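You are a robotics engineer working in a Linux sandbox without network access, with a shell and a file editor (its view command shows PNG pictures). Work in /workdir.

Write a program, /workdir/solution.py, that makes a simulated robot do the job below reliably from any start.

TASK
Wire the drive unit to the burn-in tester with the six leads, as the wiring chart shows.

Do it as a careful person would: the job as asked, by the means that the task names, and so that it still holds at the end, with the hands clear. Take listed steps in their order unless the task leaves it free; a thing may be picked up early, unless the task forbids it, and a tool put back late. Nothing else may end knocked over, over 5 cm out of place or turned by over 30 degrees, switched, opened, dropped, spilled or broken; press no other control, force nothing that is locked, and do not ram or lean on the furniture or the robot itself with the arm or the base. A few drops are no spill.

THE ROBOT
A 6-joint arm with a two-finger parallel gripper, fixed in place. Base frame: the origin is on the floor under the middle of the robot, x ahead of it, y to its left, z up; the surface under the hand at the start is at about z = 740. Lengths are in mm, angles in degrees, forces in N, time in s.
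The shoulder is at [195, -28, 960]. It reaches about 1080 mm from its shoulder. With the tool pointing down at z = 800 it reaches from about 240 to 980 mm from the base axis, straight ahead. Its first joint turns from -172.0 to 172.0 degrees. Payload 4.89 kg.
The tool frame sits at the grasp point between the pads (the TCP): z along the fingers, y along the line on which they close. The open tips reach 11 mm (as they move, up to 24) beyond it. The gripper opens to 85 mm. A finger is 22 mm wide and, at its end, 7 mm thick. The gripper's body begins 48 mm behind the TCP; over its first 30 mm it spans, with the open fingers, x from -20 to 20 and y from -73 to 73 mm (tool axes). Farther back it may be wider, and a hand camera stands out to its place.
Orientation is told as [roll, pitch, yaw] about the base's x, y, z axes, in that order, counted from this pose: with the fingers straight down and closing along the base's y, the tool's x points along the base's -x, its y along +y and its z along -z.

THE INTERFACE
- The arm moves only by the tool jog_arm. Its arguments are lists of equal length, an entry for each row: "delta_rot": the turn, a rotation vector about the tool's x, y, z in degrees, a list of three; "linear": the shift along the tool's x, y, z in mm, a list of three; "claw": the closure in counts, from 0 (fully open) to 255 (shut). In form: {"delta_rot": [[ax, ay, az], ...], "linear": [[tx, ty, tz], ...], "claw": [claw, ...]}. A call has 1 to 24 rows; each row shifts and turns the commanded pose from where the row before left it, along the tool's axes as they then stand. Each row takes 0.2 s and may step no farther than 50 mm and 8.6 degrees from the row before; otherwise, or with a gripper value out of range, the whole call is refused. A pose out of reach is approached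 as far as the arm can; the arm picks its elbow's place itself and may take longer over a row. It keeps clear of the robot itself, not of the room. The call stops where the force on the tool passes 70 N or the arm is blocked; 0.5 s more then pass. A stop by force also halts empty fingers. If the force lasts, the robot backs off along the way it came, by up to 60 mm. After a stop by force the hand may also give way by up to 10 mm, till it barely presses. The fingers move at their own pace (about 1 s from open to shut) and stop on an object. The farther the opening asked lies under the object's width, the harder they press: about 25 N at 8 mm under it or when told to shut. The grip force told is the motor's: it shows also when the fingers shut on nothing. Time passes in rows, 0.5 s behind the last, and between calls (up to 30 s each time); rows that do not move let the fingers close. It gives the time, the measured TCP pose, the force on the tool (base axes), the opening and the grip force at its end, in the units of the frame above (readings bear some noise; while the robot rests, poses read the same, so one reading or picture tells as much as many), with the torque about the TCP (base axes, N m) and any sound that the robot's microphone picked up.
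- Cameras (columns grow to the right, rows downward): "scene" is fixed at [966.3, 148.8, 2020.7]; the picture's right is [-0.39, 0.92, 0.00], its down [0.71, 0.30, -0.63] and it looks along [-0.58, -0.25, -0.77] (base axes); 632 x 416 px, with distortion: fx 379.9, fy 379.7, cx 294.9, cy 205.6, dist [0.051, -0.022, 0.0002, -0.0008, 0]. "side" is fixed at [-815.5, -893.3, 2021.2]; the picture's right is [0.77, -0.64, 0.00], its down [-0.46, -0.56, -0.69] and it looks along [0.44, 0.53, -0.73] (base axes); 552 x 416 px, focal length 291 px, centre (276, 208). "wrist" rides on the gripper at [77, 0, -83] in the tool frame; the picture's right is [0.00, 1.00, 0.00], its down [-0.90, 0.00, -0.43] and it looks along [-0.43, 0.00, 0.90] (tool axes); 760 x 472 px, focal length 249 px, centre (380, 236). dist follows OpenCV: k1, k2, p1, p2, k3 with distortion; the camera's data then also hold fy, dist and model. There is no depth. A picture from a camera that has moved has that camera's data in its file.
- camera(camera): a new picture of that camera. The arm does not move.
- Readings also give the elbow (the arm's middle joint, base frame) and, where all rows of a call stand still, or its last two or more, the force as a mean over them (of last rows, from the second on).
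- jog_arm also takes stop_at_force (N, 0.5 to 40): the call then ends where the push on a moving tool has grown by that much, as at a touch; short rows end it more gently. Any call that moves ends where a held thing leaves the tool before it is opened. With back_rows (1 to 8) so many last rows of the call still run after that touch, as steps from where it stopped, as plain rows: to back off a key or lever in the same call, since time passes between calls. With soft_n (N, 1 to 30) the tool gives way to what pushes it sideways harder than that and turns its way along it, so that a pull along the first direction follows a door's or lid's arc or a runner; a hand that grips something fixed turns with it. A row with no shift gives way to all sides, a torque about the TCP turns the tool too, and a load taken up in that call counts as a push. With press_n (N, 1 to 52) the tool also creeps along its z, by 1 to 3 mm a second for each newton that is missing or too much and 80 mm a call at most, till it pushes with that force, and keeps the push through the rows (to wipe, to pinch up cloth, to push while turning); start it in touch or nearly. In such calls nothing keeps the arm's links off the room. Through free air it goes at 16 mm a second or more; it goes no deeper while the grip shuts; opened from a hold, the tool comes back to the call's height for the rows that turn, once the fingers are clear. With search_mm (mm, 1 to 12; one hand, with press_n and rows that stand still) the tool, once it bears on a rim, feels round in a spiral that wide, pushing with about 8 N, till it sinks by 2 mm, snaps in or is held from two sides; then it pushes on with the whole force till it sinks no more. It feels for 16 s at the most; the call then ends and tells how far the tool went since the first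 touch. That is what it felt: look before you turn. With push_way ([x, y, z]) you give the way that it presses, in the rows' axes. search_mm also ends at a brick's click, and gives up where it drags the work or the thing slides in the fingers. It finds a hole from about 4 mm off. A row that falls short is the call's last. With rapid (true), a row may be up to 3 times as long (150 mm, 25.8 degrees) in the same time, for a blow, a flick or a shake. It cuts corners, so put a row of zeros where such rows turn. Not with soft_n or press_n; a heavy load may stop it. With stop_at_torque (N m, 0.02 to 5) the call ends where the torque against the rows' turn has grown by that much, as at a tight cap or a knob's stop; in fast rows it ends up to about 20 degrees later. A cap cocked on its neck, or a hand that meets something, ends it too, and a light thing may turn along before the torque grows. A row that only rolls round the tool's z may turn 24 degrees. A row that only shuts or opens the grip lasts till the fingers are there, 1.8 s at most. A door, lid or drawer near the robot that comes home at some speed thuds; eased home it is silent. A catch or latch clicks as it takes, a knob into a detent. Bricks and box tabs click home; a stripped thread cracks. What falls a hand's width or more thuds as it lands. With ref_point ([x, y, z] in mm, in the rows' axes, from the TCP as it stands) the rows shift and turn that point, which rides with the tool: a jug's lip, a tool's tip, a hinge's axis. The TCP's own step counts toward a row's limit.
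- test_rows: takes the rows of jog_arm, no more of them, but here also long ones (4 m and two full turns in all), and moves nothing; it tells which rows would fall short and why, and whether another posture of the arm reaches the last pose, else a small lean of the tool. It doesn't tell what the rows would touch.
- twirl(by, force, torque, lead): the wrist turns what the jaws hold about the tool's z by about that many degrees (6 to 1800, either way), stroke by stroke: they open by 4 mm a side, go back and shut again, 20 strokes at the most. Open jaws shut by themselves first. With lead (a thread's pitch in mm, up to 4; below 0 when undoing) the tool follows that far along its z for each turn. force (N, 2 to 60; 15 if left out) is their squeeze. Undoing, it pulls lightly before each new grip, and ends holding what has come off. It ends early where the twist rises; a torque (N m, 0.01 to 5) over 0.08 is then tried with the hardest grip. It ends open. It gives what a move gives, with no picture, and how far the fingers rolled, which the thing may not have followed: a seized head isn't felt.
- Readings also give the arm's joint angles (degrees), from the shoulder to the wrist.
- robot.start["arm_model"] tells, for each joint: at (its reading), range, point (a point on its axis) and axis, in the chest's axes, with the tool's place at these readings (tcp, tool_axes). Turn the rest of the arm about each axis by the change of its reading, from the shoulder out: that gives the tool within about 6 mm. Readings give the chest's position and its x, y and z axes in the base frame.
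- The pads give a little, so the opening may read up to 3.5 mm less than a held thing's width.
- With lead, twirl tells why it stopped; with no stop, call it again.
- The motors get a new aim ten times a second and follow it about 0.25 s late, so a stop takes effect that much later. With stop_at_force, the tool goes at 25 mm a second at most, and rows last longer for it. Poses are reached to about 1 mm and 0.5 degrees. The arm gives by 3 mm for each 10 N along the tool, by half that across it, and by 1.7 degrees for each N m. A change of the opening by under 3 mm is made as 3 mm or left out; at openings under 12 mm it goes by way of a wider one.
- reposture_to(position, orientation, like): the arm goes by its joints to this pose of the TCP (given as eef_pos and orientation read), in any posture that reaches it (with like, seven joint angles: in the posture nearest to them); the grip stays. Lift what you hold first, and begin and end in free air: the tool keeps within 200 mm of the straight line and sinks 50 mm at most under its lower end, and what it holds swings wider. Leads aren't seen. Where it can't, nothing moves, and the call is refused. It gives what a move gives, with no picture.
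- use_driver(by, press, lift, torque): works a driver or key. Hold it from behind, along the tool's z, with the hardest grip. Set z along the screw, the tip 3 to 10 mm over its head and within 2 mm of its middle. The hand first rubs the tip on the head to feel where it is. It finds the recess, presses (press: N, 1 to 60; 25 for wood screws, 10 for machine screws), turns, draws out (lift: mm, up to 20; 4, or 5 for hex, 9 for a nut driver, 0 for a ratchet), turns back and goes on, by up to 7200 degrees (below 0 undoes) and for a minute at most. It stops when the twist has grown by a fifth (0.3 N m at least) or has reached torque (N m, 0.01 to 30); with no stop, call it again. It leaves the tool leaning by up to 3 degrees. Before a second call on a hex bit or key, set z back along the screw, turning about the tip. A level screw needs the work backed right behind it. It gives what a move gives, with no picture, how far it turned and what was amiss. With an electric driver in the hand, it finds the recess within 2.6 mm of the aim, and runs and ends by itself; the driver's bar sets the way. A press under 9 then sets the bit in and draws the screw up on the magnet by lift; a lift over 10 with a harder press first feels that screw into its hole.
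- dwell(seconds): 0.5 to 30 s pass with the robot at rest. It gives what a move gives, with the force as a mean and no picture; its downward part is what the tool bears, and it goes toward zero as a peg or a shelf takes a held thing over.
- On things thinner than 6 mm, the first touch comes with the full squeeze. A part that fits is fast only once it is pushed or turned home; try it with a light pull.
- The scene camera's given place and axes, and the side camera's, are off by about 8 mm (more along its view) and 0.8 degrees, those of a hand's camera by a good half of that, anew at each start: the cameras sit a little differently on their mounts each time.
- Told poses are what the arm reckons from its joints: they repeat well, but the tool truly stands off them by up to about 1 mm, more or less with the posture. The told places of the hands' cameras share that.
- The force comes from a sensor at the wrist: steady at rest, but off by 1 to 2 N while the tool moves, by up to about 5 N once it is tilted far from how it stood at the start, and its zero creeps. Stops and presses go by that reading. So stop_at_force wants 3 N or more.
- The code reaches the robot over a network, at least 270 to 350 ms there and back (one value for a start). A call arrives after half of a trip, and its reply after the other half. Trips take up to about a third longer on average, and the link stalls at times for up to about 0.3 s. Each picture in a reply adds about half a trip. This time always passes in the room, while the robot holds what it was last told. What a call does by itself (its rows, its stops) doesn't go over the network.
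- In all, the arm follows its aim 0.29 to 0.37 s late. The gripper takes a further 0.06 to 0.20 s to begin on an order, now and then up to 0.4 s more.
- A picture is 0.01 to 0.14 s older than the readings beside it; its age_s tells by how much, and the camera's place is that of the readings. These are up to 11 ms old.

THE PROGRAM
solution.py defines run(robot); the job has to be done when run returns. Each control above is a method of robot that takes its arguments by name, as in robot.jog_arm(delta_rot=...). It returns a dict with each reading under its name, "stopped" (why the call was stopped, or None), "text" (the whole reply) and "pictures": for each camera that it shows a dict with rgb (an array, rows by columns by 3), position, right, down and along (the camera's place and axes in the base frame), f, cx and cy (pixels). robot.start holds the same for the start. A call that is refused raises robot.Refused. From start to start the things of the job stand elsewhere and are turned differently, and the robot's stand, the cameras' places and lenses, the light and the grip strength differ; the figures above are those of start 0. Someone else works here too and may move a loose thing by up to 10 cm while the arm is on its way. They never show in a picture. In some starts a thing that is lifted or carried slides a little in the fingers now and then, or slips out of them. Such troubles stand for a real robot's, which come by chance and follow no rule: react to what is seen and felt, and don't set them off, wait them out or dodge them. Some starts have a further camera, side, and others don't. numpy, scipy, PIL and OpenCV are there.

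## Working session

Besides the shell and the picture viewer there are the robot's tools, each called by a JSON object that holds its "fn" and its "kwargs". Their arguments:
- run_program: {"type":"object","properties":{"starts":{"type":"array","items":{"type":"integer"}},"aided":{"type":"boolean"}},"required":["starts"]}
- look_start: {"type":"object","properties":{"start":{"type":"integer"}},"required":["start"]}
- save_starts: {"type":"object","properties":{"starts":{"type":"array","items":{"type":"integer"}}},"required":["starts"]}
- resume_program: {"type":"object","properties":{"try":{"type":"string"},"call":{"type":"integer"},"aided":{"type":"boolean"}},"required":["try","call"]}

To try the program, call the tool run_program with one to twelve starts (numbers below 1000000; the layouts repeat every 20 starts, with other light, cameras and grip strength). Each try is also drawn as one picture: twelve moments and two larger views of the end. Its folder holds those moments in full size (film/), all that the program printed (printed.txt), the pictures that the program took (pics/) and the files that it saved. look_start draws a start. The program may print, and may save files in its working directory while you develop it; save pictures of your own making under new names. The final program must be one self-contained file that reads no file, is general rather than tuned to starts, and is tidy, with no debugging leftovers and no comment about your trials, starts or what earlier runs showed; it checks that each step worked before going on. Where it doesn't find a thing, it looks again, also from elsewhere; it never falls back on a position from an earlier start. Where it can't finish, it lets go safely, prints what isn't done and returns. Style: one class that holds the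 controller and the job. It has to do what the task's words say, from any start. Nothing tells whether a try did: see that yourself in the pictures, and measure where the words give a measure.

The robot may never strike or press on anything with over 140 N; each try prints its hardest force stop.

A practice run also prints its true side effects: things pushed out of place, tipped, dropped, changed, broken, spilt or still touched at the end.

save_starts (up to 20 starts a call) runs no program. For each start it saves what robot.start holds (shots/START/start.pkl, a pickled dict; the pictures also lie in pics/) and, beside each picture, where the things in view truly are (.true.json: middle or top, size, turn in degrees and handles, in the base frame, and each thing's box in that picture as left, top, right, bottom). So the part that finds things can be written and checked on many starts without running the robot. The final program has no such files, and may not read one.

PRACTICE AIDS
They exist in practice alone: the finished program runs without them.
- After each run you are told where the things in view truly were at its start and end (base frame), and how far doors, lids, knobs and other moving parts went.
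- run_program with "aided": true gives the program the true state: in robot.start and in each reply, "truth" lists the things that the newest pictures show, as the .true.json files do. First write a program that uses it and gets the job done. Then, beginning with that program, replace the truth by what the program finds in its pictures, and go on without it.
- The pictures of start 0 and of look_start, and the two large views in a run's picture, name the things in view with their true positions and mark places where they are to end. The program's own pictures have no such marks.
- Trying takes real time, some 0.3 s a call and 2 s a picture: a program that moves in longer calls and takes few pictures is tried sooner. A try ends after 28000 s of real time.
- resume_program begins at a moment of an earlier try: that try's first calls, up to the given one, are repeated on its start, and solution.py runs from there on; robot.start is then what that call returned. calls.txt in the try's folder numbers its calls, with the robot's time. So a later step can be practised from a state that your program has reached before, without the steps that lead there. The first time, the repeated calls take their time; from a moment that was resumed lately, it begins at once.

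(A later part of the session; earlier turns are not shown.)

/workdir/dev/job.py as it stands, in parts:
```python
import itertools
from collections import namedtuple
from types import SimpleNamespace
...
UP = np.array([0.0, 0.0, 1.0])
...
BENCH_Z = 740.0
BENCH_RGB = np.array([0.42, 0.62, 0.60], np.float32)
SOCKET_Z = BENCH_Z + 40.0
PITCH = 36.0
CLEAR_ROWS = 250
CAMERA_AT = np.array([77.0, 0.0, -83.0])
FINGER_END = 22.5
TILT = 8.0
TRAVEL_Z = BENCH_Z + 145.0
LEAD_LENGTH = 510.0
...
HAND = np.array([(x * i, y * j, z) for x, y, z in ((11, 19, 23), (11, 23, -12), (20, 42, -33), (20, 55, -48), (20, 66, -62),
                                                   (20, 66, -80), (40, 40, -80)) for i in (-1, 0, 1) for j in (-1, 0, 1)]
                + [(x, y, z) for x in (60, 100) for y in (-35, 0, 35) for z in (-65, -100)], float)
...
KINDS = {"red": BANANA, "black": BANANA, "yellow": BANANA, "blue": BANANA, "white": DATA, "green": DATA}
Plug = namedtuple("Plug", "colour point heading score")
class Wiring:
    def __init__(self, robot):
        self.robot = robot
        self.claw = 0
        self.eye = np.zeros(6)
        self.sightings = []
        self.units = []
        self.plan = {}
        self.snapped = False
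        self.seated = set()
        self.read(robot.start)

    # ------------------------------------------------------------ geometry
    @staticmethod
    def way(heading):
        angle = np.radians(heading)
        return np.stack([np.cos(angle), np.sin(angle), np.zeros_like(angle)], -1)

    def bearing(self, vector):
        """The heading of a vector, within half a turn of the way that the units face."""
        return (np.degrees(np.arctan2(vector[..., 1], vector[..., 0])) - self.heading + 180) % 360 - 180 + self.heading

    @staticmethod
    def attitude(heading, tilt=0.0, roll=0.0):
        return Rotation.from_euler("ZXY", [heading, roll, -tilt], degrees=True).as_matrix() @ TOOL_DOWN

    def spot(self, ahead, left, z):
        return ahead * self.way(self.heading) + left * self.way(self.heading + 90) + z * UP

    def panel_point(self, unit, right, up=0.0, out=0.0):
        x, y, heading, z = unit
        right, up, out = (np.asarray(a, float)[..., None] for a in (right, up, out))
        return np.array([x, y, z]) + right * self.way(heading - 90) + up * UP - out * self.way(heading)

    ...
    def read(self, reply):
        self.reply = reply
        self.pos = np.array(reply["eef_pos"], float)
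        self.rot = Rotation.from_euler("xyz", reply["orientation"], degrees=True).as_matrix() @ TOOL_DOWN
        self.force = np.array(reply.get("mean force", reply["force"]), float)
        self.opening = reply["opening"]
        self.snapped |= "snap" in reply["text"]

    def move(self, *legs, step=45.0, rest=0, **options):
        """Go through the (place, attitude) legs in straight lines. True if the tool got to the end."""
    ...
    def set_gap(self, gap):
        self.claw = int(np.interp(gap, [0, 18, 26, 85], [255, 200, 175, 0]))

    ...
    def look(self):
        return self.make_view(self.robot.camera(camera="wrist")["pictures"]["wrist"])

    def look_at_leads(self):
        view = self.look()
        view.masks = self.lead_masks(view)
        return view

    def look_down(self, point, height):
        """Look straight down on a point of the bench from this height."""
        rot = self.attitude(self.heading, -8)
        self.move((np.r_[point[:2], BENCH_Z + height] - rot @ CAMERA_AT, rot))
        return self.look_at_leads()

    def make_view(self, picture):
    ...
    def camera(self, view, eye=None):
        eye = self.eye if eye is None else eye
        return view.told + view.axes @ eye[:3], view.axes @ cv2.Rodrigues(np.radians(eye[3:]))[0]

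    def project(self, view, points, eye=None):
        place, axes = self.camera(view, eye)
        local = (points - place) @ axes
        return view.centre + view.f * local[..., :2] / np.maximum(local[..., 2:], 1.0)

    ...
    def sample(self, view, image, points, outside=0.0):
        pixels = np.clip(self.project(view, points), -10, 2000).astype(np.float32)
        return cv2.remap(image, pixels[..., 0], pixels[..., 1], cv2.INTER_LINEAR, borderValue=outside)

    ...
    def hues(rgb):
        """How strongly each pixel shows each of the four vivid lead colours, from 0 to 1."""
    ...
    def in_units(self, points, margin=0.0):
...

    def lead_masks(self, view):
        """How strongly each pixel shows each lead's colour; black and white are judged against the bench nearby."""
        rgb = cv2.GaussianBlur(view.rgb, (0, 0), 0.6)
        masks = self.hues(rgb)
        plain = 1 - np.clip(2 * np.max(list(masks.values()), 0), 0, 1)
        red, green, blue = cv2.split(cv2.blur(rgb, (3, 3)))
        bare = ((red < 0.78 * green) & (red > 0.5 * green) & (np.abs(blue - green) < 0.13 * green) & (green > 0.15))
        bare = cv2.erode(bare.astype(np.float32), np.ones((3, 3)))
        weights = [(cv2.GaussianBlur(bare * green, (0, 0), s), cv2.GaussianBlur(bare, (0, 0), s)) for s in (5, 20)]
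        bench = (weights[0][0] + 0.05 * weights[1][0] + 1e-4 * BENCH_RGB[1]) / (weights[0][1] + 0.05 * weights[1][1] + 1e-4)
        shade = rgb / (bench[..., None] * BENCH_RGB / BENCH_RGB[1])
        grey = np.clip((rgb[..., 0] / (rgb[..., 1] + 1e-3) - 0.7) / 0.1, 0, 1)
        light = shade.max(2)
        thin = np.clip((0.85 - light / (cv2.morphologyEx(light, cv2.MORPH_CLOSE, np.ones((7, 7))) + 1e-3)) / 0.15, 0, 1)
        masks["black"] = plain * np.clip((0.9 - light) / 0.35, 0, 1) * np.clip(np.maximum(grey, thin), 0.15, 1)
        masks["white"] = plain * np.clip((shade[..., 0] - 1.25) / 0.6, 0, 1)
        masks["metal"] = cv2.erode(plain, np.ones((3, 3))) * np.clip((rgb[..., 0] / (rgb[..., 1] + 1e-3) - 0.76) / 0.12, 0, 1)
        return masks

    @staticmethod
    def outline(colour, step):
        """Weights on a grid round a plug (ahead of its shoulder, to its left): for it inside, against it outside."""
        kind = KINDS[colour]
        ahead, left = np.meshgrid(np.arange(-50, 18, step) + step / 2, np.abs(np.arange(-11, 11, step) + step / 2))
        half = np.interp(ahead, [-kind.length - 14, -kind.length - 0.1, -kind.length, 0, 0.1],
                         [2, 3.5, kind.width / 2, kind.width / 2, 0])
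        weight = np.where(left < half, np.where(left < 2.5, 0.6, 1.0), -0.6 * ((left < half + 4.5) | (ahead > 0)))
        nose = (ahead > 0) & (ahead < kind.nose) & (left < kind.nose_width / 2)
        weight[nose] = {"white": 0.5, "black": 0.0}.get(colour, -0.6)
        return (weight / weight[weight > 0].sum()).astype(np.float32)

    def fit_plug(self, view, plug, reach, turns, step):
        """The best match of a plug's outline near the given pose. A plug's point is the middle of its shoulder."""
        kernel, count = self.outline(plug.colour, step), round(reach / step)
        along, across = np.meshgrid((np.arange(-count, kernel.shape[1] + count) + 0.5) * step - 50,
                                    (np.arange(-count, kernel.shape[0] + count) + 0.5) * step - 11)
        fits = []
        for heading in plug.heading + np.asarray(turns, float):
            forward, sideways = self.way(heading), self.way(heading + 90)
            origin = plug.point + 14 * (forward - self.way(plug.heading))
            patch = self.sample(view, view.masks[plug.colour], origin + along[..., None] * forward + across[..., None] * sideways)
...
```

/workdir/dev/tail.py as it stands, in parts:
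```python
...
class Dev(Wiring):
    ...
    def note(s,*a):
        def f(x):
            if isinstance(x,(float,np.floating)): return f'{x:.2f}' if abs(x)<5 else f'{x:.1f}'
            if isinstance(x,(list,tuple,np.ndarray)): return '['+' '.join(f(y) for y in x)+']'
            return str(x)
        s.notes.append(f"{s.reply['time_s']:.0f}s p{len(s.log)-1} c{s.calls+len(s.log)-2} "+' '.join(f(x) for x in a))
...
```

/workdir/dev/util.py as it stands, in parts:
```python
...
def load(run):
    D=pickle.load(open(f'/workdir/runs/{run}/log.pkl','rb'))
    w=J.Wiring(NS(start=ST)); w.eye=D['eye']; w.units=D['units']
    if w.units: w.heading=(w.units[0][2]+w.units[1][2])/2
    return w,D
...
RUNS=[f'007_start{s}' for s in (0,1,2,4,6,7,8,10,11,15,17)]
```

View /workdir/pics/t1.png

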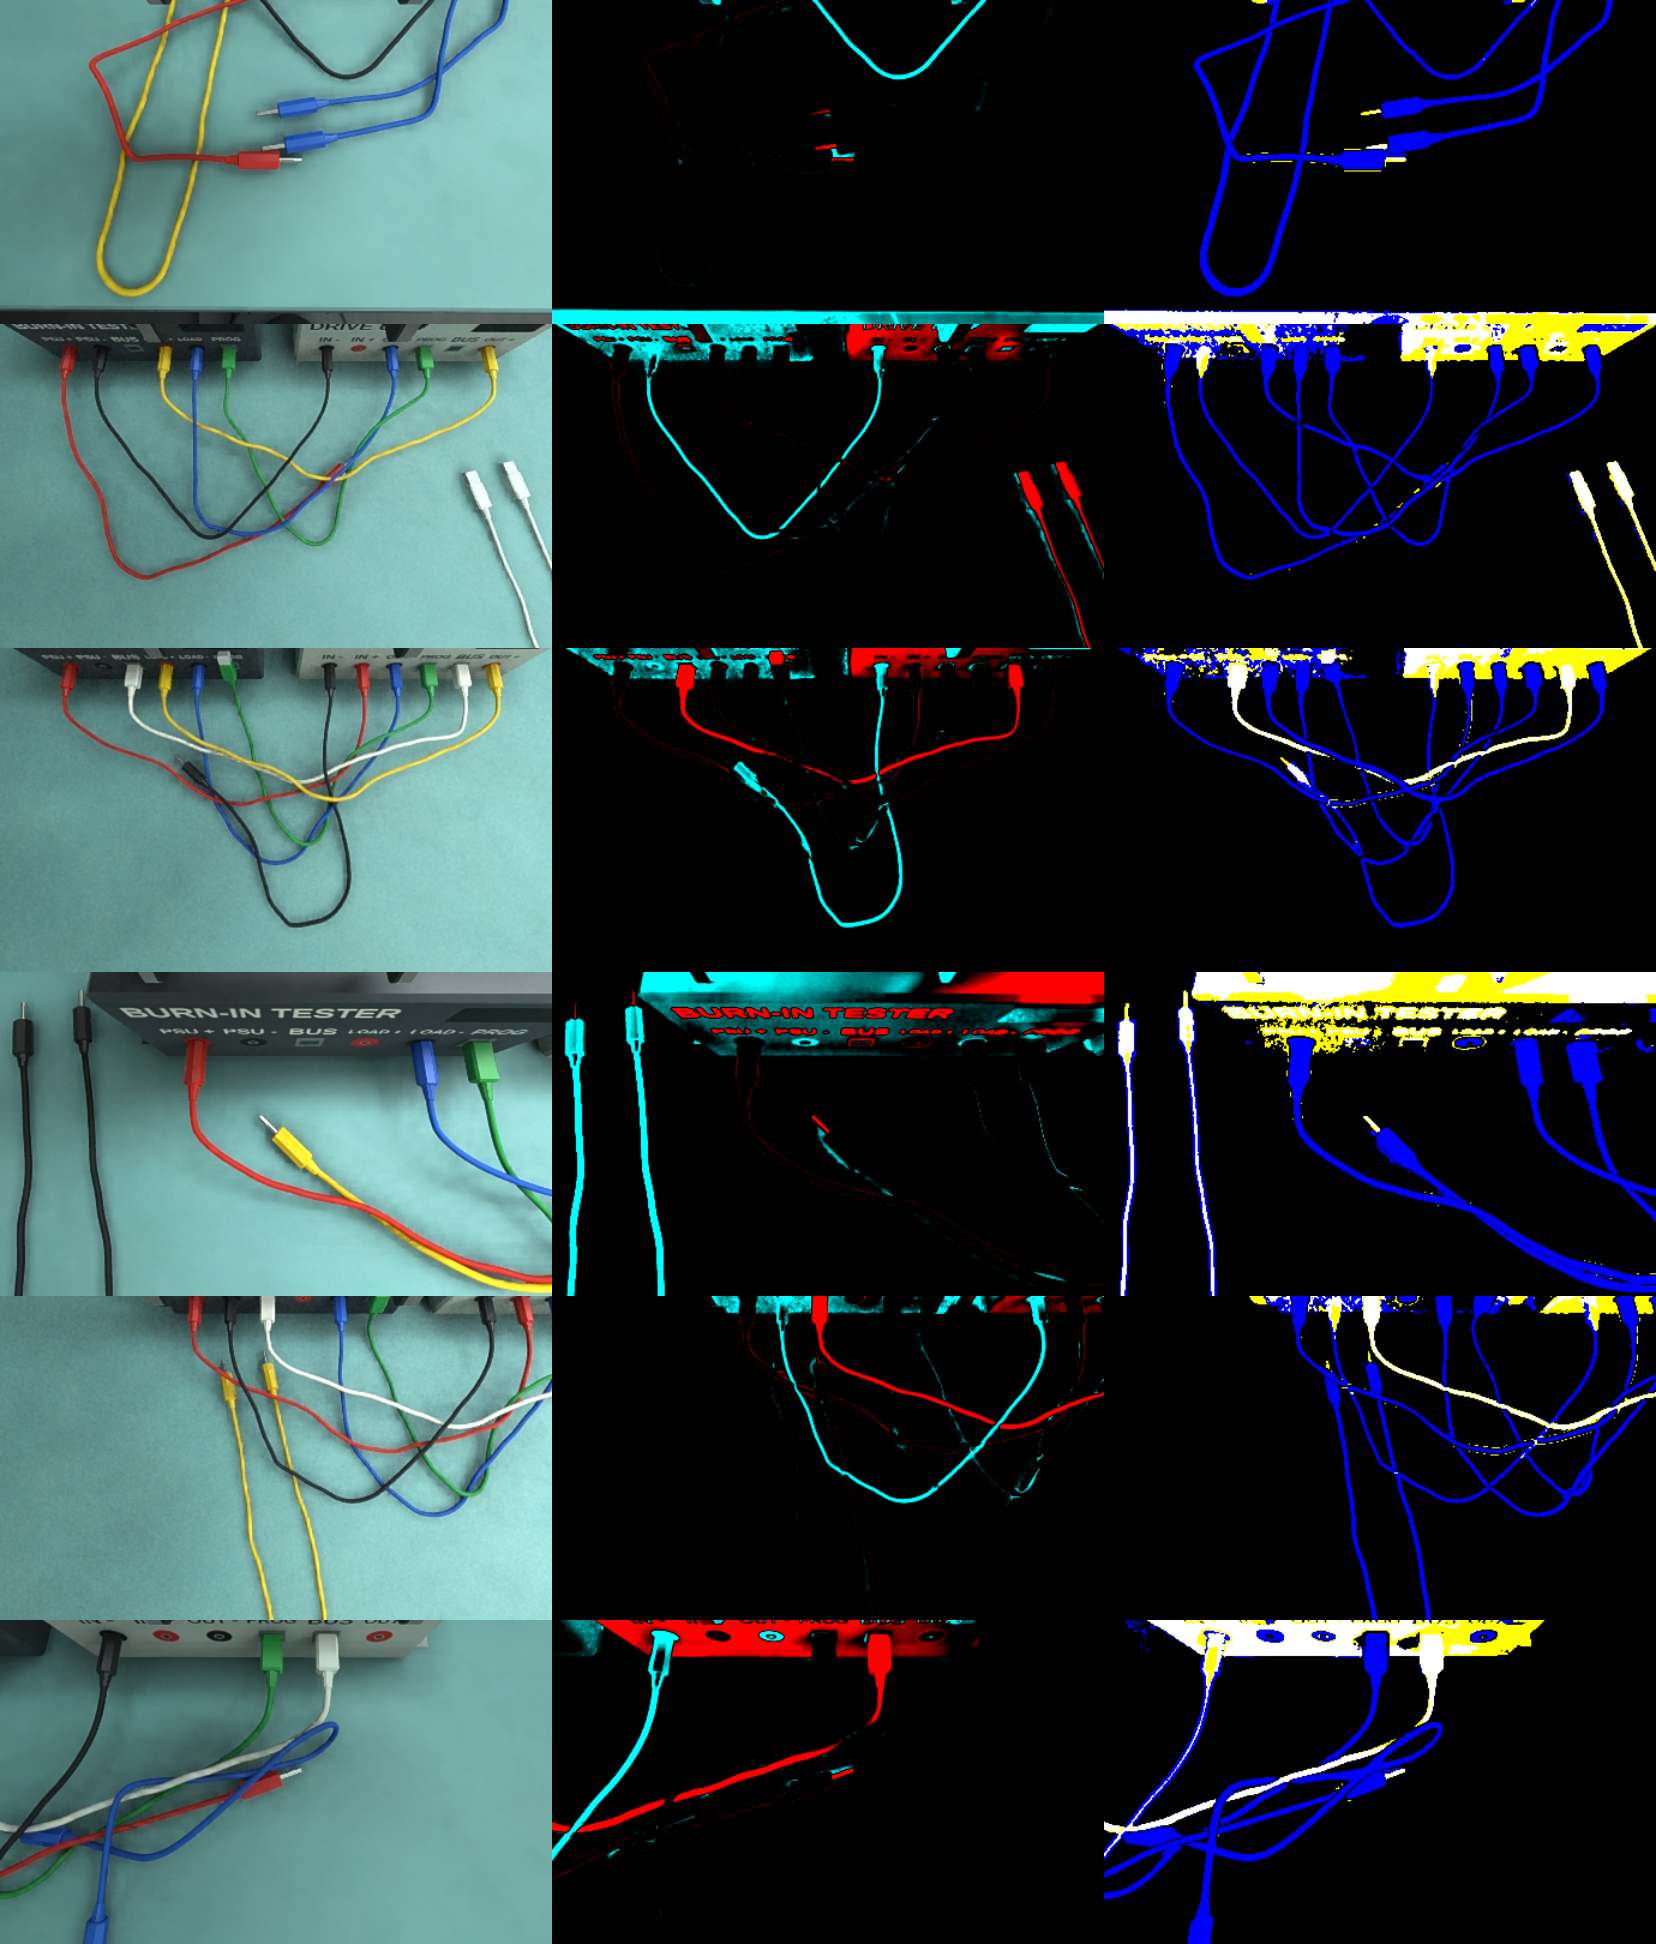

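```bash
cd /workdir/dev && python3 - <<'E'
s=open('job.py').read()
head=s[:s.index('    def lead_masks(self, view):')]
head=head.replace('FINGER_END = 22.5','FINGER_END = 24.2')
head=head.replace('from collections import namedtuple','from collections import Counter, namedtuple')
head=head.replace('''        self.seated = set()
''','''        self.seated = set()
        self.setbacks = Counter()
        self.misses = Counter()
        self.bad_pinches = []
''')
rest='''    def lead_masks(self, view):
        """How strongly each pixel shows each lead's colour, and bare metal. Black and white are judged against the bench nearby."""
        rgb = cv2.GaussianBlur(view.rgb, (0, 0), 0.6)
        masks = self.hues(rgb)
        plain = 1 - np.clip(2 * np.max(list(masks.values()), 0), 0, 1)
        red, green, blue = cv2.split(cv2.blur(rgb, (3, 3)))
        bare = ((red < 0.78 * green) & (red > 0.5 * green) & (np.abs(blue - green) < 0.13 * green) & (green > 0.15))
        bare = cv2.erode(bare.astype(np.float32), np.ones((3, 3)))
        weights = [(cv2.GaussianBlur(bare * green, (0, 0), s), cv2.GaussianBlur(bare, (0, 0), s)) for s in (5, 20)]
        bench = (weights[0][0] + 0.05 * weights[1][0] + 1e-4 * BENCH_RGB[1]) / (weights[0][1] + 0.05 * weights[1][1] + 1e-4)
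        shade = rgb / (bench[..., None] * BENCH_RGB / BENCH_RGB[1])
        greyness = cv2.erode(plain, np.ones((3, 3))) * rgb[..., 0] / (rgb[..., 1] + 1e-3)
        light = np.minimum(shade.max(2), 1.0)
        line = light / (cv2.morphologyEx(light, cv2.MORPH_CLOSE, np.ones((7, 7))) + 1e-3)
        masks["black"] = np.maximum(plain * self.ramp(line, 0.85, 0.6), self.ramp(shade[..., 1], 0.85, 0.45) * self.ramp(greyness, 0.7, 0.8))
        masks["white"] = plain * self.ramp(shade[..., 0], 1.25, 1.85)
        masks["metal"] = self.ramp(greyness, 0.76, 0.88)
        return masks

    @staticmethod
    def outline(colour, step):
        """Weights on a grid round a plug (ahead of its shoulder, to its left): for it inside, against it outside."""
        kind = KINDS[colour]
        ahead, left = np.meshgrid(np.arange(-50, 18, step) + step / 2, np.abs(np.arange(-11, 11, step) + step / 2))
        half = np.interp(ahead, [-kind.length - 14, -kind.length - 0.1, -kind.length, 0, 0.1],
                         [2, 3.5, kind.width / 2, kind.width / 2, 0])
        weight = np.where(left < half, np.where(left < 2.5, 0.6, 1.0), -0.6 * ((left < half + 4.5) | (ahead > 0)))
        nose = (ahead > 0) & (ahead < kind.nose) & (left < kind.nose_width / 2)
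        weight[nose] = {"white": 0.5, "black": 0.0}.get(colour, -0.6)
        return (weight / weight[weight > 0].sum()).astype(np.float32)

    def fit_plug(self, view, plug, reach, turns, step):
        """The best match of a plug's outline near the given pose. A plug's point is the middle of its shoulder."""
        kernel, count = self.outline(plug.colour, step), round(reach / step)
        along, across = np.meshgrid((np.arange(-count, kernel.shape[1] + count) + 0.5) * step - 50,
                                    (np.arange(-count, kernel.shape[0] + count) + 0.5) * step - 11)
        fits = []
        for heading in plug.heading + np.asarray(turns, float):
            forward, sideways = self.way(heading), self.way(heading + 90)
            origin = plug.point + 14 * (forward - self.way(plug.heading))
            patch = self.sample(view, view.masks[plug.colour], origin + along[..., None] * forward + across[..., None] * sideways)
            _, score, _, (i, j) = cv2.minMaxLoc(cv2.matchTemplate(patch, kernel, cv2.TM_CCORR))
            fits.append(Plug(plug.colour, origin + step * ((i - count) * forward + (j - count) * sideways),
                             self.bearing(forward), score))
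        return max(fits, key=lambda fit: fit.score)

    def along(self, plug, ahead):
        return plug.point + np.asarray(ahead, float)[..., None] * self.way(plug.heading)

    def open_sockets(self, colour):
        return [number for number in (0, 1) if (colour, number) not in self.seated]

    def socket(self, colour, number, out=0.0):
        return self.panel_point(self.units[number], (self.plan[colour][number] - 2.5) * PITCH, 0, out)

    def before_panels(self, points):
        return (self.middle[:2] - points[..., :2]) @ self.way(self.heading)[:2]

    def from_edge(self, points):
        return points @ self.way(self.heading) - self.edge

    def in_sight(self, view, colour, points):
        """Which points of the bench are hidden neither by the hand, nor by the units, nor by this lead's seated plug."""
        sight = self.camera(view)[0] - points
        sight /= sight[..., 2:]
        hidden = (self.project(view, points)[..., 1] > CLEAR_ROWS + 25) | (self.from_edge(points) < 8)
        for height in (0, 25, 50, 75, 98):
            hidden |= self.in_units(points + sight * height, 2)
        for number in {0, 1} - set(self.open_sockets(colour)):
            for out in (5, 15, 25, 35):
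                hidden |= np.linalg.norm(points + sight * (SOCKET_Z - points[..., 2:]) - self.socket(colour, number, out), axis=-1) < 10
        return ~hidden

    def bench_map(self, view, colour):
        """A grid of points 2 mm apart over the bench, and how strongly each shows this colour."""
        right, out = np.meshgrid(np.arange(-600.0, 600, 2), np.arange(-150.0, 380, 2))
        points = self.panel_point(self.middle, right, BENCH_Z + KINDS[colour].height / 2 - SOCKET_Z, out)
        return points, self.sample(view, view.masks[colour], points) * self.in_sight(view, colour, points)

    def find_plugs(self, view, colour):
        """The plugs of this colour that lie on the bench, best match first."""
        points, mask = self.bench_map(view, colour)
        blobs = cv2.GaussianBlur(mask, (0, 0), 2.5) - cv2.GaussianBlur(mask, (0, 0), 8)
        fits = []
        for _ in range(10):
            _, peak, _, (i, j) = cv2.minMaxLoc(blobs)
            if peak < 0.15:
                break
            cv2.circle(blobs, (i, j), 10, 0, -1)
            rough = self.fit_plug(view, Plug(colour, points[j, i] + 14 * self.way(0.0), 0.0, 0), 10, range(0, 360, 10), 1.0)
            fits.append(self.fit_plug(view, rough, 3, range(-8, 9), 0.5))
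        plugs = []
        for fit in sorted(fits, key=lambda fit: -fit.score):
            apart = [np.linalg.norm(self.along(fit, -14) - self.along(other, np.arange(-28, 8, 4)), axis=1).min() for other in plugs]
            if fit.score > 0.45 and min(apart, default=99) > 9 and self.in_sight(view, colour, self.along(fit, -14)):
                plugs.append(fit)
        return plugs[:len(self.open_sockets(colour))]

    def follow(self, view, colour, start, headings, count):
        """Points 6 mm apart along a cable, as far as it shows, and across places where others lie over it."""
        others = np.max([view.masks[other] for other in KINDS if other != colour], 0)
        ridge = cv2.GaussianBlur(np.maximum(view.masks[colour], 0.3 * others), (0, 0), 1.0)
        turns = np.arange(-48, 49, 6.0)
        chains, scores = np.tile(start, (len(headings), 1, 1)), np.zeros(len(headings))
        best, best_score = chains[0], 0.0
        for _ in range(count):
            headings = np.reshape(headings, (-1, 1)) + turns
            ends = chains[:, -1:] + 6 * self.way(headings)
            evidence = sum(self.sample(view, ridge, ends - back * self.way(headings) - 3 * UP) for back in (0, 3)) / 2
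            passed = (np.linalg.norm(ends[:, :, None] - chains[:, None, :-3], axis=3) < 6).any(2)
            evidence = np.minimum(evidence, np.where(passed, 0.15, 1.0)) * self.in_sight(view, colour, ends)
            scores = (scores[:, None] + evidence - 0.35 - (turns / 75) ** 2).ravel()
            ends, headings, ranking = ends.reshape(-1, 3), headings.ravel(), np.argsort(-scores)[:600]
            cells = np.round(np.c_[ends[ranking, :2] / 2, headings[ranking] / 15])
            keep = ranking[np.sort(np.unique(cells, axis=0, return_index=True)[1])[:80]]
            chains = np.concatenate([chains[keep // len(turns)], ends[keep, None]], 1)
            headings, scores = headings[keep], scores[keep]
            if scores[0] > best_score:
                best, best_score = chains[0], scores[0]
        return best

    def trace(self, view, plug, count):
        """Points 6 mm apart along a plug and its cable, from the shoulder on."""
        body = self.along(plug, -np.arange(0, 42, 6))
        return np.r_[body[:-1], self.follow(view, plug.colour, body[-1], [plug.heading + 180], count - len(body))]

    def hidden_plug(self, view, colour, found):
        """Where a plug that does not show must be: beyond that end of its cable which leads to no known plug."""
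        points, mask = self.bench_map(view, colour)
        count, labels, stats, _ = cv2.connectedComponentsWithStats((mask > 0.6).astype(np.uint8))
        if count < 2 or stats[1:, 4].max() < 30:
            return None
        piece = points[labels == 1 + stats[1:, 4].argmax()]
        seed = piece[np.linalg.norm(piece - piece.mean(0), axis=1).argmin()]
        half = self.follow(view, colour, seed, np.arange(0, 360, 30.0), 80)
        if len(half) < 6:
            return None
        chain = self.follow(view, colour, half[-4], [self.bearing(half[-5] - half[-3])], 85)
        if len(chain) < 6:
            return None
        known = [plug.point for plug in found] + [self.socket(colour, n, 30) for n in (0, 1) if (colour, n) in self.seated]
        line = max((half, chain), key=lambda line: min((np.linalg.norm(line[-1] - point) for point in known), default=0))
        heading = self.bearing(line[-1] - line[-5])
        return Plug(colour, line[-2] + 36 * self.way(heading), heading, 0.0)

    def obstacles(self, view, plug, chain):
        """A picture of all that is not bare bench, but for this plug and this stretch of its cable."""
        kind, own = KINDS[plug.colour], np.zeros(view.rgb.shape[:2], np.uint8)
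        scale = view.f / ((plug.point - view.told) @ view.axes[:, 2])
        for points, width in ((self.along(plug, [kind.nose - 4, -kind.length]), kind.width + 5), (chain, 11)):
            cv2.polylines(own, [np.round(self.project(view, points) * 8).astype(np.int32)], False, 1, round(width * scale), shift=3)
        taken = np.zeros(own.shape, np.float32)
        for name, mask in view.masks.items():
            taken[(mask > 0.55) & ((own == 0) | (name not in (plug.colour, "black", "white", "metal")))] = 1
        return cv2.morphologyEx(taken, cv2.MORPH_OPEN, np.ones((2, 2)))

    def clutter(self, view, taken, grips, headings, length, width):
        """The area of obstacles in rectangles round these grip points."""
        ahead, left = (a.ravel() for a in np.meshgrid(np.arange(-length / 2, length / 2 + 1, 2), np.arange(-width / 2, width / 2 + 1, 2)))
        headings = np.reshape(headings, (-1, 1))
        points = np.reshape(grips, (-1, 1, 3)) + ahead[:, None] * self.way(headings) + left[:, None] * self.way(headings + 90)
        return 4 * self.sample(view, taken, points, 1.0).sum(1)

    def grasp_pose(self, grip, heading, floor=BENCH_Z):
        """The tool's pose with the fingers' ends round this point, their lowest corner at this height."""
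        rot = self.attitude(heading, TILT)
        return np.r_[grip[:2], floor + 11 * np.sin(np.radians(TILT))] - FINGER_END * rot[:, 2], rot

    def hand_fits(self, grip, heading):
        """Whether the wrist can turn so far and the nearly shut hand stays clear of the units."""
        pos, rot = self.grasp_pose(grip, heading)
        return abs(heading - self.heading) < 125 and not self.in_units(pos + HAND @ rot.T, 3).any()

    def crowding(self, view, plug, taken):
        """The area of what is in the fingers' way at this plug."""
        kind = KINDS[plug.colour]
        return self.clutter(view, taken, self.along(plug, -kind.grip), plug.heading, 24, kind.width + 24)[0]

    def poor_place(self, view, taken, grips, headings):
        """How poor each of these places is for a plug to lie in."""
        return sum(self.clutter(view, taken, grips, headings, 26 + extra, 38 + extra) / (20 + 5 * extra) for extra in (0, 14, 28)) \\
            + np.maximum(90 - self.before_panels(grips), 0) / 4 + np.maximum(70 - self.from_edge(grips), 0) / 4 \\
            + np.maximum(np.abs(headings - self.heading) - 60, 0) / 15

    def slack(self, colour, points, used):
        """How much cable is left over between these points and the lead's seated plug, if it has one."""
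        spans = [np.linalg.norm(points - self.socket(colour, number, 42), axis=-1)
                 for number in (0, 1) if (colour, number) in self.seated]
        return LEAD_LENGTH - 42 - used - (spans[0] if spans else np.zeros(len(points)))

    def seat_gap(self, view, colour, number):
        """How far the plug stands out of this socket, seen from above. None if the socket holds no plug."""
        kind = KINDS[colour]
        mask = np.maximum(view.masks[colour], view.masks["metal"] * (colour in ("black", "white")))
        out, left = np.meshgrid(np.arange(0, 64, 0.25), np.arange(-10, 10.1, 0.5))
        points = self.socket(colour, number, out) + left[..., None] * self.way(self.units[number][2] + 90)
        widths = 0.5 * self.sample(view, mask, points).sum(0)

        def width(first, last):
            return widths[round(4 * first):round(4 * last)].mean()

        rear = max(np.arange(kind.length - 5, kind.length + kind.nose + 2, 0.25),
                   key=lambda out: width(out - 10, out) - width(out, out + 10))
        self.note("seat", colour, number, rear - kind.length, width(rear - 20, rear), width(rear, rear + 10))
        if width(rear - 20, rear) < 0.75 * kind.width or width(rear, rear + 10) > 0.8 * width(rear - 20, rear):
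            return None
        return rear - kind.length

    # ------------------------------------------------------------ handling
    def rise(self):
        self.move((self.pos + 30 * UP - 4 * self.rot[:, 2], None), (np.r_[self.pos[:2] - 15 * self.way(self.heading)[:2], TRAVEL_Z], None))

    def grip(self, gap):
        self.set_gap(gap)
        self.move(rest=2)

    def let_go(self):
        self.grip(max(self.opening + 6, 15))
        self.rise()

    def holds(self, colour):
        return -1.5 < self.opening - KINDS[colour].width < 1.5

    def touch_down(self, pos, rot):
        """Lower the fingers to the bench. False if they land on something else."""
        self.move((pos + 11 * UP, rot), step=11)
        self.move((pos - 4 * UP, None), step=1.5, stop_at_force=3.5)
        self.note("down", self.pos - pos, self.force)
        return self.pos[2] - pos[2] < 1.6

    def pick(self, plug):
        """Take a plug by its body. Gives where its tip then is in the camera's frame, or None."""
        kind = KINDS[plug.colour]
        self.set_gap(kind.width + 8)
        pos, rot = self.grasp_pose(self.along(plug, -kind.grip), plug.heading)
        if not self.move((np.r_[pos[:2], TRAVEL_Z], rot), (pos + 25 * UP, rot)):
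            return None
        view = self.look_at_leads()
        seen = self.fit_plug(view, plug, 7, range(-6, 7), 0.5)
        left = (self.along(seen, -kind.grip) - view.told) @ view.axes[:, 0]
        ahead = (seen.point - plug.point) @ self.way(plug.heading)
        self.note("pre", seen.score, ahead, left, seen.heading - plug.heading)
        if seen.score < 0.6 * plug.score or abs(left) > 4 or not -1.5 < ahead < 6.8:
            return None
        if not self.touch_down(np.r_[self.pos[:2], pos[2]] + left * view.axes[:, 0], rot):
            return None
        self.grip(0)
        view = self.look_at_leads()
        self.note("grip", self.opening, self.force)
        if plug.colour in ("white", "green") and abs(self.opening - kind.height) < 1:
            self.lay_down(plug.colour, self.random.choice((-55, 55)))
            return None
        if not self.holds(plug.colour):
            return None
        return (self.along(plug, kind.nose) - view.told) @ view.axes * [0, 1, 1]

    def carry(self, plug, tip_goal, tip, back):
        """Carry the held plug, low and clear of the panels, until its tip is at the goal and points at them."""
        rot = self.attitude(self.heading, TILT)
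        start = self.pos - back * self.way(plug.heading) + 6 * UP
        lifted = np.r_[start[:2], self.pos[2] + 56]
        clear = lifted - max(85 - self.before_panels(start), 0) * self.way(self.heading)
        return self.move((start, None), (lifted, None), (clear, None), (tip_goal - rot @ tip, rot), step=28)

    def lay_down(self, colour, roll=0.0):
        """Put the held plug down on a free spot of the bench; with a roll, tip it over from its edge."""
        right, out = (a.ravel() for a in np.meshgrid(np.arange(-400.0, 400, 12), np.arange(130.0, 290, 12)))
        spots = self.panel_point(self.middle, right, BENCH_Z + 6 - SOCKET_Z, out)
        taken = np.max([mask > 0.55 for name, mask in self.overview.masks.items() if name != colour], 0).astype(np.float32)
        cost = self.poor_place(self.overview, taken, spots, np.full(len(spots), self.heading)) \\
            + np.linalg.norm(spots - self.pos, axis=1) / 60 + np.maximum(120 - self.slack(colour, spots, 42), 0) / 4
        spot = spots[cost.argmin()]
        pos, rot = self.grasp_pose(spot, self.heading)
        away = self.pos - 22 * self.way(self.bearing(-self.rot[:, 0]))
        self.note("lay down", colour, pos, cost.min(), roll)
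        self.move((away, None), (np.r_[away[:2], pos[2] + 56], None), (pos + 56 * UP, rot), (pos + 15 * UP, rot), step=28)
        if roll:
            rot = self.attitude(self.heading, TILT, roll)
            self.move((spot + 22 * UP - 18 * rot[:, 2], rot))
        self.move((self.pos - (12 if roll else 17) * UP, None), step=2, stop_at_force=3.5)

    def in_socket(self, number):
        """Whether the socket holds the gripped plug against a little push to either side."""
        middle, sideways = self.pos, self.way(self.units[number][2] + 90)
        pushes = []
        for shift in (1.5, -1.5, 0):
            self.move((middle + shift * sideways, None), rest=2)
            pushes.append(self.force @ sideways)
        self.note("wiggle", pushes)
        return abs(pushes[0] - pushes[1]) > 5

    def plug_in(self, view, plug, taken, number):
        """Take the plug and push it into its socket of this unit. True if it snapped home."""
        colour, kind = plug.colour, KINDS[plug.colour]
        nose_covered = self.clutter(view, taken, self.along(plug, kind.nose / 2 - 2), plug.heading, kind.nose + 4, 26)[0] > 20
        tip = self.pick(plug)
        if tip is None:
            self.misses[colour] += 1
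            return False
        socket, inward = self.socket(colour, number), self.way(self.units[number][2])
        rot = self.attitude(self.units[number][2], TILT)
        in_tool = self.rot.T @ (self.along(plug, kind.nose) - self.pos) * [1, 0, 1]
        arrived = self.carry(plug, socket - 65 * inward + 22 * UP, in_tool, 24 * nose_covered)
        self.look()  # dev
        self.note("stage", self.opening, self.force, nose_covered)
        front = socket - rot @ in_tool - 10 * inward
        if arrived and self.holds(colour) and self.move((front - 3 * inward + 18 * UP, rot), (front, rot), step=20):
            view = self.look()
            touch = self.pos + socket - (view.told + view.axes @ tip)
            self.note("front", self.opening, self.force, touch - front - 10 * inward)
            self.snapped = False
            self.move((touch - 7 * inward, None), step=3)
            self.move((self.pos + (kind.nose + 20) * inward, None), step=2, stop_at_force=20)
            self.note("push", (self.pos - touch) @ inward, self.snapped, self.opening, self.force)
            if self.holds(colour) and not self.snapped and not ((self.pos - touch) @ inward > 4 and self.in_socket(number)):
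                self.move(rest=4, press_n=20, search_mm=7, push_way=(self.rot.T @ inward).tolist())
                self.note("search", (self.pos - touch) @ inward, self.snapped, self.opening, self.pos - touch)
            if self.snapped or (self.holds(colour) and (self.pos - touch) @ inward > 2 and self.in_socket(number)):
                return self.snapped and abs((self.pos - touch) @ inward - kind.nose) < 2
        if self.opening > 3:
            self.lay_down(colour)
        return False

    def push_home(self, colour, number, gap):
        """Grip a plug that stands this far out of its socket, and push it home. False if no plug is there."""
        kind, heading = KINDS[colour], self.units[number][2]
        pos, rot = self.grasp_pose(self.socket(colour, number, gap + kind.grip), heading, SOCKET_Z - 8)
        self.set_gap(kind.width + 9)
        self.move((np.r_[pos[:2], TRAVEL_Z + 15] - 15 * self.way(heading), rot), (pos + 30 * UP, rot))
        self.move((pos, rot), step=4, stop_at_force=6)
        self.grip(0)
        held = self.holds(colour)
        if held:
            self.move((self.pos + (gap + 16) * self.way(heading), None), step=2, stop_at_force=30)
        self.note("home", colour, number, gap, (self.pos - pos) @ self.way(heading), self.snapped, self.opening)
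        self.let_go()
        return held

    def plan_draw(self, view, plug):
        """Choose where to pinch a plug's cable and where to pull it to, so that the plug trails to a free spot."""
        chain = self.trace(view, plug, 52)
        taken = self.obstacles(view, plug, chain)
        wired = [view.masks[colour] > 0.55 for colour, _ in self.seated if colour != plug.colour]
        snags = taken * (0.25 + 0.75 * np.any(wired, 0).astype(np.float32))
        directions = np.arange(0, 360, 15.0)
        ways = self.way(directions)
        options = []
        for index in range(8, len(chain) - 2, 2):
            pinch, heading = chain[index], self.bearing(chain[index - 2] - chain[index + 2])
            turned = 0 if abs(heading - self.heading) < 110 else -np.sign(heading - self.heading) * 180
            shown = self.sample(view, view.masks[plug.colour], chain[None, index - 1:index + 2] - 3 * UP).min()
            if shown < 0.3 or not self.hand_fits(pinch, heading + turned):
                continue
            effort = index / 12 + self.clutter(view, taken, pinch, heading, 26, 32)[0] / 4 + self.clutter(view, snags, pinch, heading, 44, 48)[0] / 60 \\
                + 15 * sum(np.linalg.norm(pinch - bad) < 15 for bad in self.bad_pinches) + max(20 - self.from_edge(pinch), 0)
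            joints = chain[np.round(np.linspace(index, 2, 1 + round((index - 2) / 4))).astype(int)]
            links = np.linalg.norm(np.diff(joints, axis=0), axis=1)
            rope = np.repeat(joints[:, None], len(ways), 1)
            for _ in range(22):
                rope[0] += 10 * ways
                for k, link in enumerate(links):
                    vector = rope[k + 1] - rope[k]
                    rope[k + 1] = rope[k] + vector * link / np.linalg.norm(vector, axis=1, keepdims=True)
                effort = effort + 0.15 + self.clutter(view, snags, rope[0] + 11 * ways, directions, 8, 28) / 25
                headings = self.bearing(rope[-1] - rope[-2])
                turn = (self.bearing(rope[1] - rope[0]) - self.bearing(joints[1] - joints[0]) + 180) % 360 - 180
                cost = effort + self.poor_place(view, taken, rope[-1] - 7 * self.way(headings), headings) \\
                    + np.maximum(30 - self.slack(plug.colour, rope[0], 6 * index), 0) \\
                    + np.maximum(90 - self.before_panels(rope[0]), 0) + np.maximum(20 - self.from_edge(rope[0]), 0) \\
                    + 100 * (ways @ (joints[1] - joints[0]) > 0) + 100 * (np.linalg.norm(rope[-1] - joints[-1], axis=1) < 20) \\
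                    + 100 * (np.abs(heading + turned + turn - self.heading) > 125)
                best = cost.argmin()
                options.append((cost[best], pinch, heading + turned, rope[0][best].copy(), heading + turned + turn[best], rope[-1][best].copy()))
        return min(options, key=lambda option: option[0], default=None)

    def draw_out(self, plug):
        """Pull a plug that the fingers cannot get at into the open by its cable."""
        view = self.look_down(self.along(plug, -70) - 45 * self.way(self.heading), 310)
        plan = self.plan_draw(view, plug)
        self.note("draw", plug, plan)
        if plan is None or plan[0] > 100:
            return
        _, pinch, heading, end, end_heading, _ = plan
        self.bad_pinches.append(pinch)
        self.set_gap(15)
        pos, rot = self.grasp_pose(pinch, heading)
        if self.move((np.r_[pos[:2], TRAVEL_Z], rot), (pos + 45 * UP, rot)) and self.touch_down(pos, rot):
            self.grip(0)
            self.note("pinch", self.opening)
            if 1 < self.opening < 6:
                pos, rot = self.grasp_pose(end, end_heading)
                self.move((self.pos + 14 * UP, None), (pos + 15 * UP, rot), (pos + 4 * UP, rot), step=3.5, stop_at_force=5)
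                self.note("drawn", self.pos - pos, self.opening)
        self.look()  # dev
        self.let_go()

    # ------------------------------------------------------------ the job
    def threat(self, colour, plug):
        """How likely this lead, once wired, is to lie over that plug."""
        left, right = (self.socket(colour, number, 45) for number in (0, 1))
        sag = np.sqrt(max((LEAD_LENGTH - 90) ** 2 - np.sum((right - left) ** 2), 0)) / 2
        apex = (left + right) / 2 - sag * self.way(self.heading)
        line = np.r_[np.linspace(self.socket(colour, 0), left, 5), np.linspace(left, apex, 25),
                     np.linspace(apex, right, 25), np.linspace(right, self.socket(colour, 1), 5)]
        return np.exp(-(np.linalg.norm((line - self.along(plug, -19))[:, :2], axis=1).min() / 35) ** 2)

    def choose(self, view, plugs):
        """The next plug and its unit. A lead that is begun is finished; else one is begun that will cover few plugs."""
        patience = min(self.setbacks[colour] // 5 for colour in plugs)
        plugs = {colour: pair for colour, pair in plugs.items() if self.setbacks[colour] // 5 == patience}
        for colour, pair in plugs.items():
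            if len(pair) == 1:
                return pair[0], self.open_sockets(colour)[0]
        covers, crowds = {}, {}
        for a, b in itertools.permutations(plugs, 2):
            covers[a, b] = np.array([self.threat(a, plug) for plug in plugs[b]])
            crowds[a, b] = np.array([min(self.crowding(view, plug, view.masks[a]) / 60, 1) for plug in plugs[b]])

        def trouble(order):
            return sum(np.sum((np.zeros(2) + sum(covers[a, b] for a in order[:i]) + sum(crowds[a, b] for a in order[i + 1:])) ** 0.8)
                       - 0.02 * i * (self.plan[b][1] - self.plan[b][0]) for i, b in enumerate(order))

        order = min(itertools.permutations(plugs), key=trouble)
        colour = order[0]
        self.note("order", order, trouble(order))
        facing = sum(self.way(plug.heading) for plug in plugs[colour]) + 0.5 * self.way(self.heading)
        pair = sorted(plugs[colour], key=lambda plug: np.cross(plug.point, facing)[2])
        number = max((0, 1), key=lambda n: np.linalg.norm(self.socket(colour, n) - pair[1 - n].point))
        return pair[number], number

    def find_loose_plugs(self):
        """The plugs on the bench by colour. Where none shows, look from other places."""
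        self.set_gap(85)
        for right, out in ((0, 150), (0, 260), (-220, 170), (220, 170)):
            self.overview = self.look_down(self.panel_point(self.middle, right, 0, out), 345)
            plugs = {colour: self.find_plugs(self.overview, colour) for colour in self.plan if self.open_sockets(colour)}
            for colour, found in plugs.items():
                hidden = self.hidden_plug(self.overview, colour, found) if len(found) < len(self.open_sockets(colour)) else None
                if hidden:
                    found.append(hidden)
            if any(plugs.values()):
                break
        return {colour: found for colour, found in plugs.items() if found}

    def work_on(self, plug, number):
        """Plug this plug in, or else bring it to where it can be taken. True if it snapped home."""
        colour = plug.colour
        view = self.look_down(plug.point, 225)
        near = [seen for seen in self.find_plugs(view, colour) if np.linalg.norm(seen.point - plug.point) < (25 if plug.score else 70)]
        self.note("plug", plug, number, near)
        plug = min(near, key=lambda seen: np.linalg.norm(seen.point - plug.point), default=plug)
        taken = self.obstacles(view, plug, self.trace(view, plug, 11))
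        self.note("crowding", self.crowding(view, plug, taken), self.hand_fits(self.along(plug, -KINDS[colour].grip), plug.heading))
        if near and self.misses[colour] < 2 and self.crowding(view, plug, taken) < 20 + 8 * self.setbacks[colour] \\
                and self.hand_fits(self.along(plug, -KINDS[colour].grip), plug.heading):
            home = self.plug_in(view, plug, taken, number)
            self.let_go()
            return home
        self.misses[colour] = min(self.misses[colour], 1)
        self.draw_out(plug)
        return False

    def inspect(self, number):
        """Look at this unit from above, note which plugs sit home, and push home those that stand out."""
        loose = set()
        for attempt in range(4):
            self.set_gap(85)
            view = self.look_down(self.panel_point(self.units[number], 0, 0, 5), 235)
            gaps = {colour: self.seat_gap(view, colour, number) for colour in self.plan if colour not in loose}
            proud = {colour: gap for colour, gap in gaps.items() if gap is not None and gap > 1.25}
            if not proud or attempt == 3:
                break
            loose |= {colour for colour, gap in proud.items() if not self.push_home(colour, number, gap)}
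        self.seated = {seat for seat in self.seated if seat[1] != number} \\
            | {(colour, number) for colour, gap in gaps.items() if gap is not None and gap < 3}

    def wire(self):
        """Seat plug after plug. Both units are inspected after any setback and at the end."""
        for _ in range(60):
            plugs = self.find_loose_plugs()
            smooth = False
            if plugs:
                plug, number = self.choose(self.overview, plugs)
                smooth = self.work_on(plug, number)
                self.setbacks[plug.colour] += 1
                if smooth:
                    self.seated.add((plug.colour, number))
                    self.setbacks[plug.colour] = self.misses[plug.colour] = 0
            if not smooth or len(self.seated) == 12:
                for number in (0, 1):
                    self.inspect(number)
            if len(self.seated) == 12:
                return
'''
head=head.replace('''    def spot(self, ahead''','''    @staticmethod
    def ramp(values, none, full):
        return np.clip((values - none) / (full - none), 0, 1)

    def spot(self, ahead''')
head=head.replace('''        self.bad_pinches = []
''','''        self.bad_pinches = []
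        self.random = np.random.default_rng(0)
''')
open('job.py','w').write(head+rest)
E
cat > t6.py <<'E'
from util import *
J.Wiring.note=lambda s,*a: print(f'{a[1][:3]}{a[2]} {a[3]:.2f} {a[4]:.1f}/{a[5]:.1f}',end=' | ')
for r in ['010_start12','010_start8','010_start1','010_start0']:
    w,D=load(r); n=len(D['log']); w.plan=D['plan']
    for k,i in enumerate((n-3,n-2)):
        v=w.make_view(D['log'][i]['pic']); v.masks=w.lead_masks(v)
        print([w.seat_gap(v,c,k) is not None for c in w.plan].count(True))
E
python3 t6.py
cat > t3.py <<'E'
from util import *
J.Wiring.note=lambda s,*a: print('   ',*a,end='')
for r in RUNS:
    w,D=load(r); s=int(r.split('start')[1])
    w.plan={'red': (0, 1), 'yellow': (3, 5), 'green': (5, 3), 'blue': (4, 2), 'black': (1, 0), 'white': (2, 4)}
    w.edge=w.middle[:2]@w.way(w.heading)[:2]-350
    v=w.make_view(D['log'][7]['pic'])
    t=time.time()
    v.masks=w.lead_masks(v)
    P={c:w.find_plugs(v,c) for c in J.KINDS}
    print(s,' '.join(f'{p.colour[:3]} {p.score:.2f}/{w.crowding(v,p,w.obstacles(v,p,w.trace(v,p,11))):.0f}' for c in P for p in P[c]))
    p,n=w.choose(v,P); print('    ',p.colour,n,round(time.time()-t,1))
E
python3 t3.py
```

```text
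red0 1.00 12.7/6.1 | yel0 1.00 12.3/5.7 | gre0 2.50 14.9/6.4 | blu0 0.75 12.5/5.8 | bla0 0.50 11.4/5.5 | whi0 1.25 15.4/7.1 | 6
red1 0.50 12.3/5.8 | yel1 0.75 12.2/5.9 | gre1 0.50 14.7/6.4 | blu1 0.50 12.1/5.8 | bla1 0.50 12.5/6.0 | whi1 0.75 14.7/6.6 | 6
red0 0.75 12.8/6.1 | yel0 0.75 12.5/6.0 | gre0 0.25 15.7/6.7 | blu0 0.75 12.4/5.8 | bla0 0.75 11.9/5.1 | whi0 1.00 15.5/7.3 | 6
red1 0.75 12.3/5.8 | yel1 0.50 12.5/6.0 | gre1 0.50 14.9/6.6 | blu1 0.50 12.1/5.7 | bla1 0.50 12.5/5.5 | whi1 0.75 15.2/6.6 | 6
red0 1.25 12.5/6.0 | yel0 1.25 12.4/5.8 | gre0 -5.00 6.0/0.4 | blu0 1.00 12.0/5.6 | bla0 -5.00 0.0/0.0 | whi0 1.50 15.5/7.1 | 4
red1 0.75 12.2/5.8 | yel1 1.00 12.6/6.0 | gre1 13.75 13.2/6.8 | blu1 1.50 12.2/5.7 | bla1 1.50 12.5/5.7 | whi1 1.00 16.0/6.7 | 6
red0 0.50 12.7/6.1 | yel0 0.50 12.4/5.8 | gre0 0.50 15.4/6.6 | blu0 2.25 12.0/5.6 | bla0 0.00 11.7/5.4 | whi0 -5.00 0.0/0.0 | 5
red1 -5.00 0.0/0.0 | yel1 0.75 12.5/6.0 | gre1 0.50 14.7/6.3 | blu1 0.75 12.1/5.7 | bla1 0.50 12.2/5.5 | whi1 -5.00 0.0/0.0 | 4
0 red 0.86/98 red 0.85/0 bla 0.83/0 bla 0.77/0 yel 0.85/0 yel 0.82/0 blu 0.82/0 blu 0.80/0 whi 0.84/0 whi 0.79/140 gre 0.83/0 gre 0.80/0
    order ('red', 'black', 'blue', 'green', 'yellow', 'white') 6.467397095835754     red 0 2.1
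1 red 0.85/0 red 0.84/0 bla 0.81/0 bla 0.73/0 yel 0.85/0 yel 0.82/0 blu 0.83/0 blu 0.82/20 whi 0.80/0 whi 0.77/0 gre 0.82/0 gre 0.81/0
    order ('black', 'blue', 'green', 'yellow', 'red', 'white') 5.642524284406066     black 1 2.2
2 red 0.88/0 red 0.87/0 bla 0.81/0 bla 0.78/0 yel 0.84/0 yel 0.82/115 blu 0.84/0 blu 0.83/0 whi 0.86/0 whi 0.84/0 gre 0.82/0 gre 0.80/0
    order ('black', 'red', 'blue', 'green', 'white', 'yellow') 4.911252558440877     black 1 2.2
4 red 0.84/0 red 0.84/0 bla 0.83/0 bla 0.80/0 yel 0.85/0 yel 0.83/0 blu 0.82/0 blu 0.80/0 whi 0.81/6 whi 0.80/0 gre 0.80/0 gre 0.80/0
    order ('green', 'yellow', 'red', 'black', 'blue', 'white') 4.3927285647411765     green 1 2.2
6 red 0.86/0 red 0.86/0 bla 0.81/9 bla 0.77/0 yel 0.83/0 yel 0.77/0 blu 0.85/0 blu 0.83/9 whi 0.74/0 whi 0.66/0 gre 0.83/0 gre 0.80/0
    order ('red', 'green', 'yellow', 'black', 'blue', 'white') 4.188795611388854     red 0 2.1
7 red 0.84/0 red 0.82/0 bla 0.69/0 bla 0.69/0 yel 0.83/0 yel 0.82/0 blu 0.82/0 blu 0.81/18 whi 0.81/0 whi 0.80/0 gre 0.81/0 gre 0.80/0
    order ('black', 'red', 'green', 'blue', 'yellow', 'white') 4.764032243203975     black 1 2.2
8 red 0.86/0 red 0.86/0 bla 0.69/0 bla 0.67/0 yel 0.85/0 yel 0.85/0 blu 0.86/0 blu 0.86/0 whi 0.85/0 whi 0.84/0 gre 0.83/0 gre 0.82/0
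    order ('green', 'red', 'yellow', 'black', 'blue', 'white') 3.7890784214854842     green 1 2.0
10 red 0.86/64 red 0.86/0 bla 0.70/0 bla 0.70/0 yel 0.83/0 yel 0.79/0 blu 0.82/0 blu 0.80/0 whi 0.83/0 whi 0.83/4 gre 0.81/0 gre 0.79/0
    order ('red', 'black', 'blue', 'green', 'yellow', 'white') 5.699292603451737     red 0 2.2
11 red 0.84/0 red 0.79/0 bla 0.70/0 bla 0.66/0 yel 0.85/0 yel 0.85/0 blu 0.85/0 blu 0.84/0 whi 0.87/0 whi 0.84/42 gre 0.83/0 gre 0.79/98
    order ('red', 'green', 'blue', 'yellow', 'black', 'white') 4.908979074149539     red 0 2.0
15 red 0.85/72 red 0.81/0 bla 0.83/0 bla 0.77/0 yel 0.83/0 yel 0.78/0 blu 0.79/0 blu 0.77/0 whi 0.84/0 whi 0.81/0 gre 0.80/0 gre 0.78/0
    order ('green', 'blue', 'yellow', 'black', 'red', 'white') 5.498323459166109     green 1 1.9
17 red 0.84/0 red 0.83/0 bla 0.83/0 bla 0.78/0 yel 0.85/0 yel 0.82/0 blu 0.84/0 blu 0.84/0 whi 0.84/6 whi 0.83/16 gre 0.82/0 gre 0.79/0
    order ('green', 'blue', 'yellow', 'red', 'black', 'white') 4.49460190105537     green 1 2.0
```

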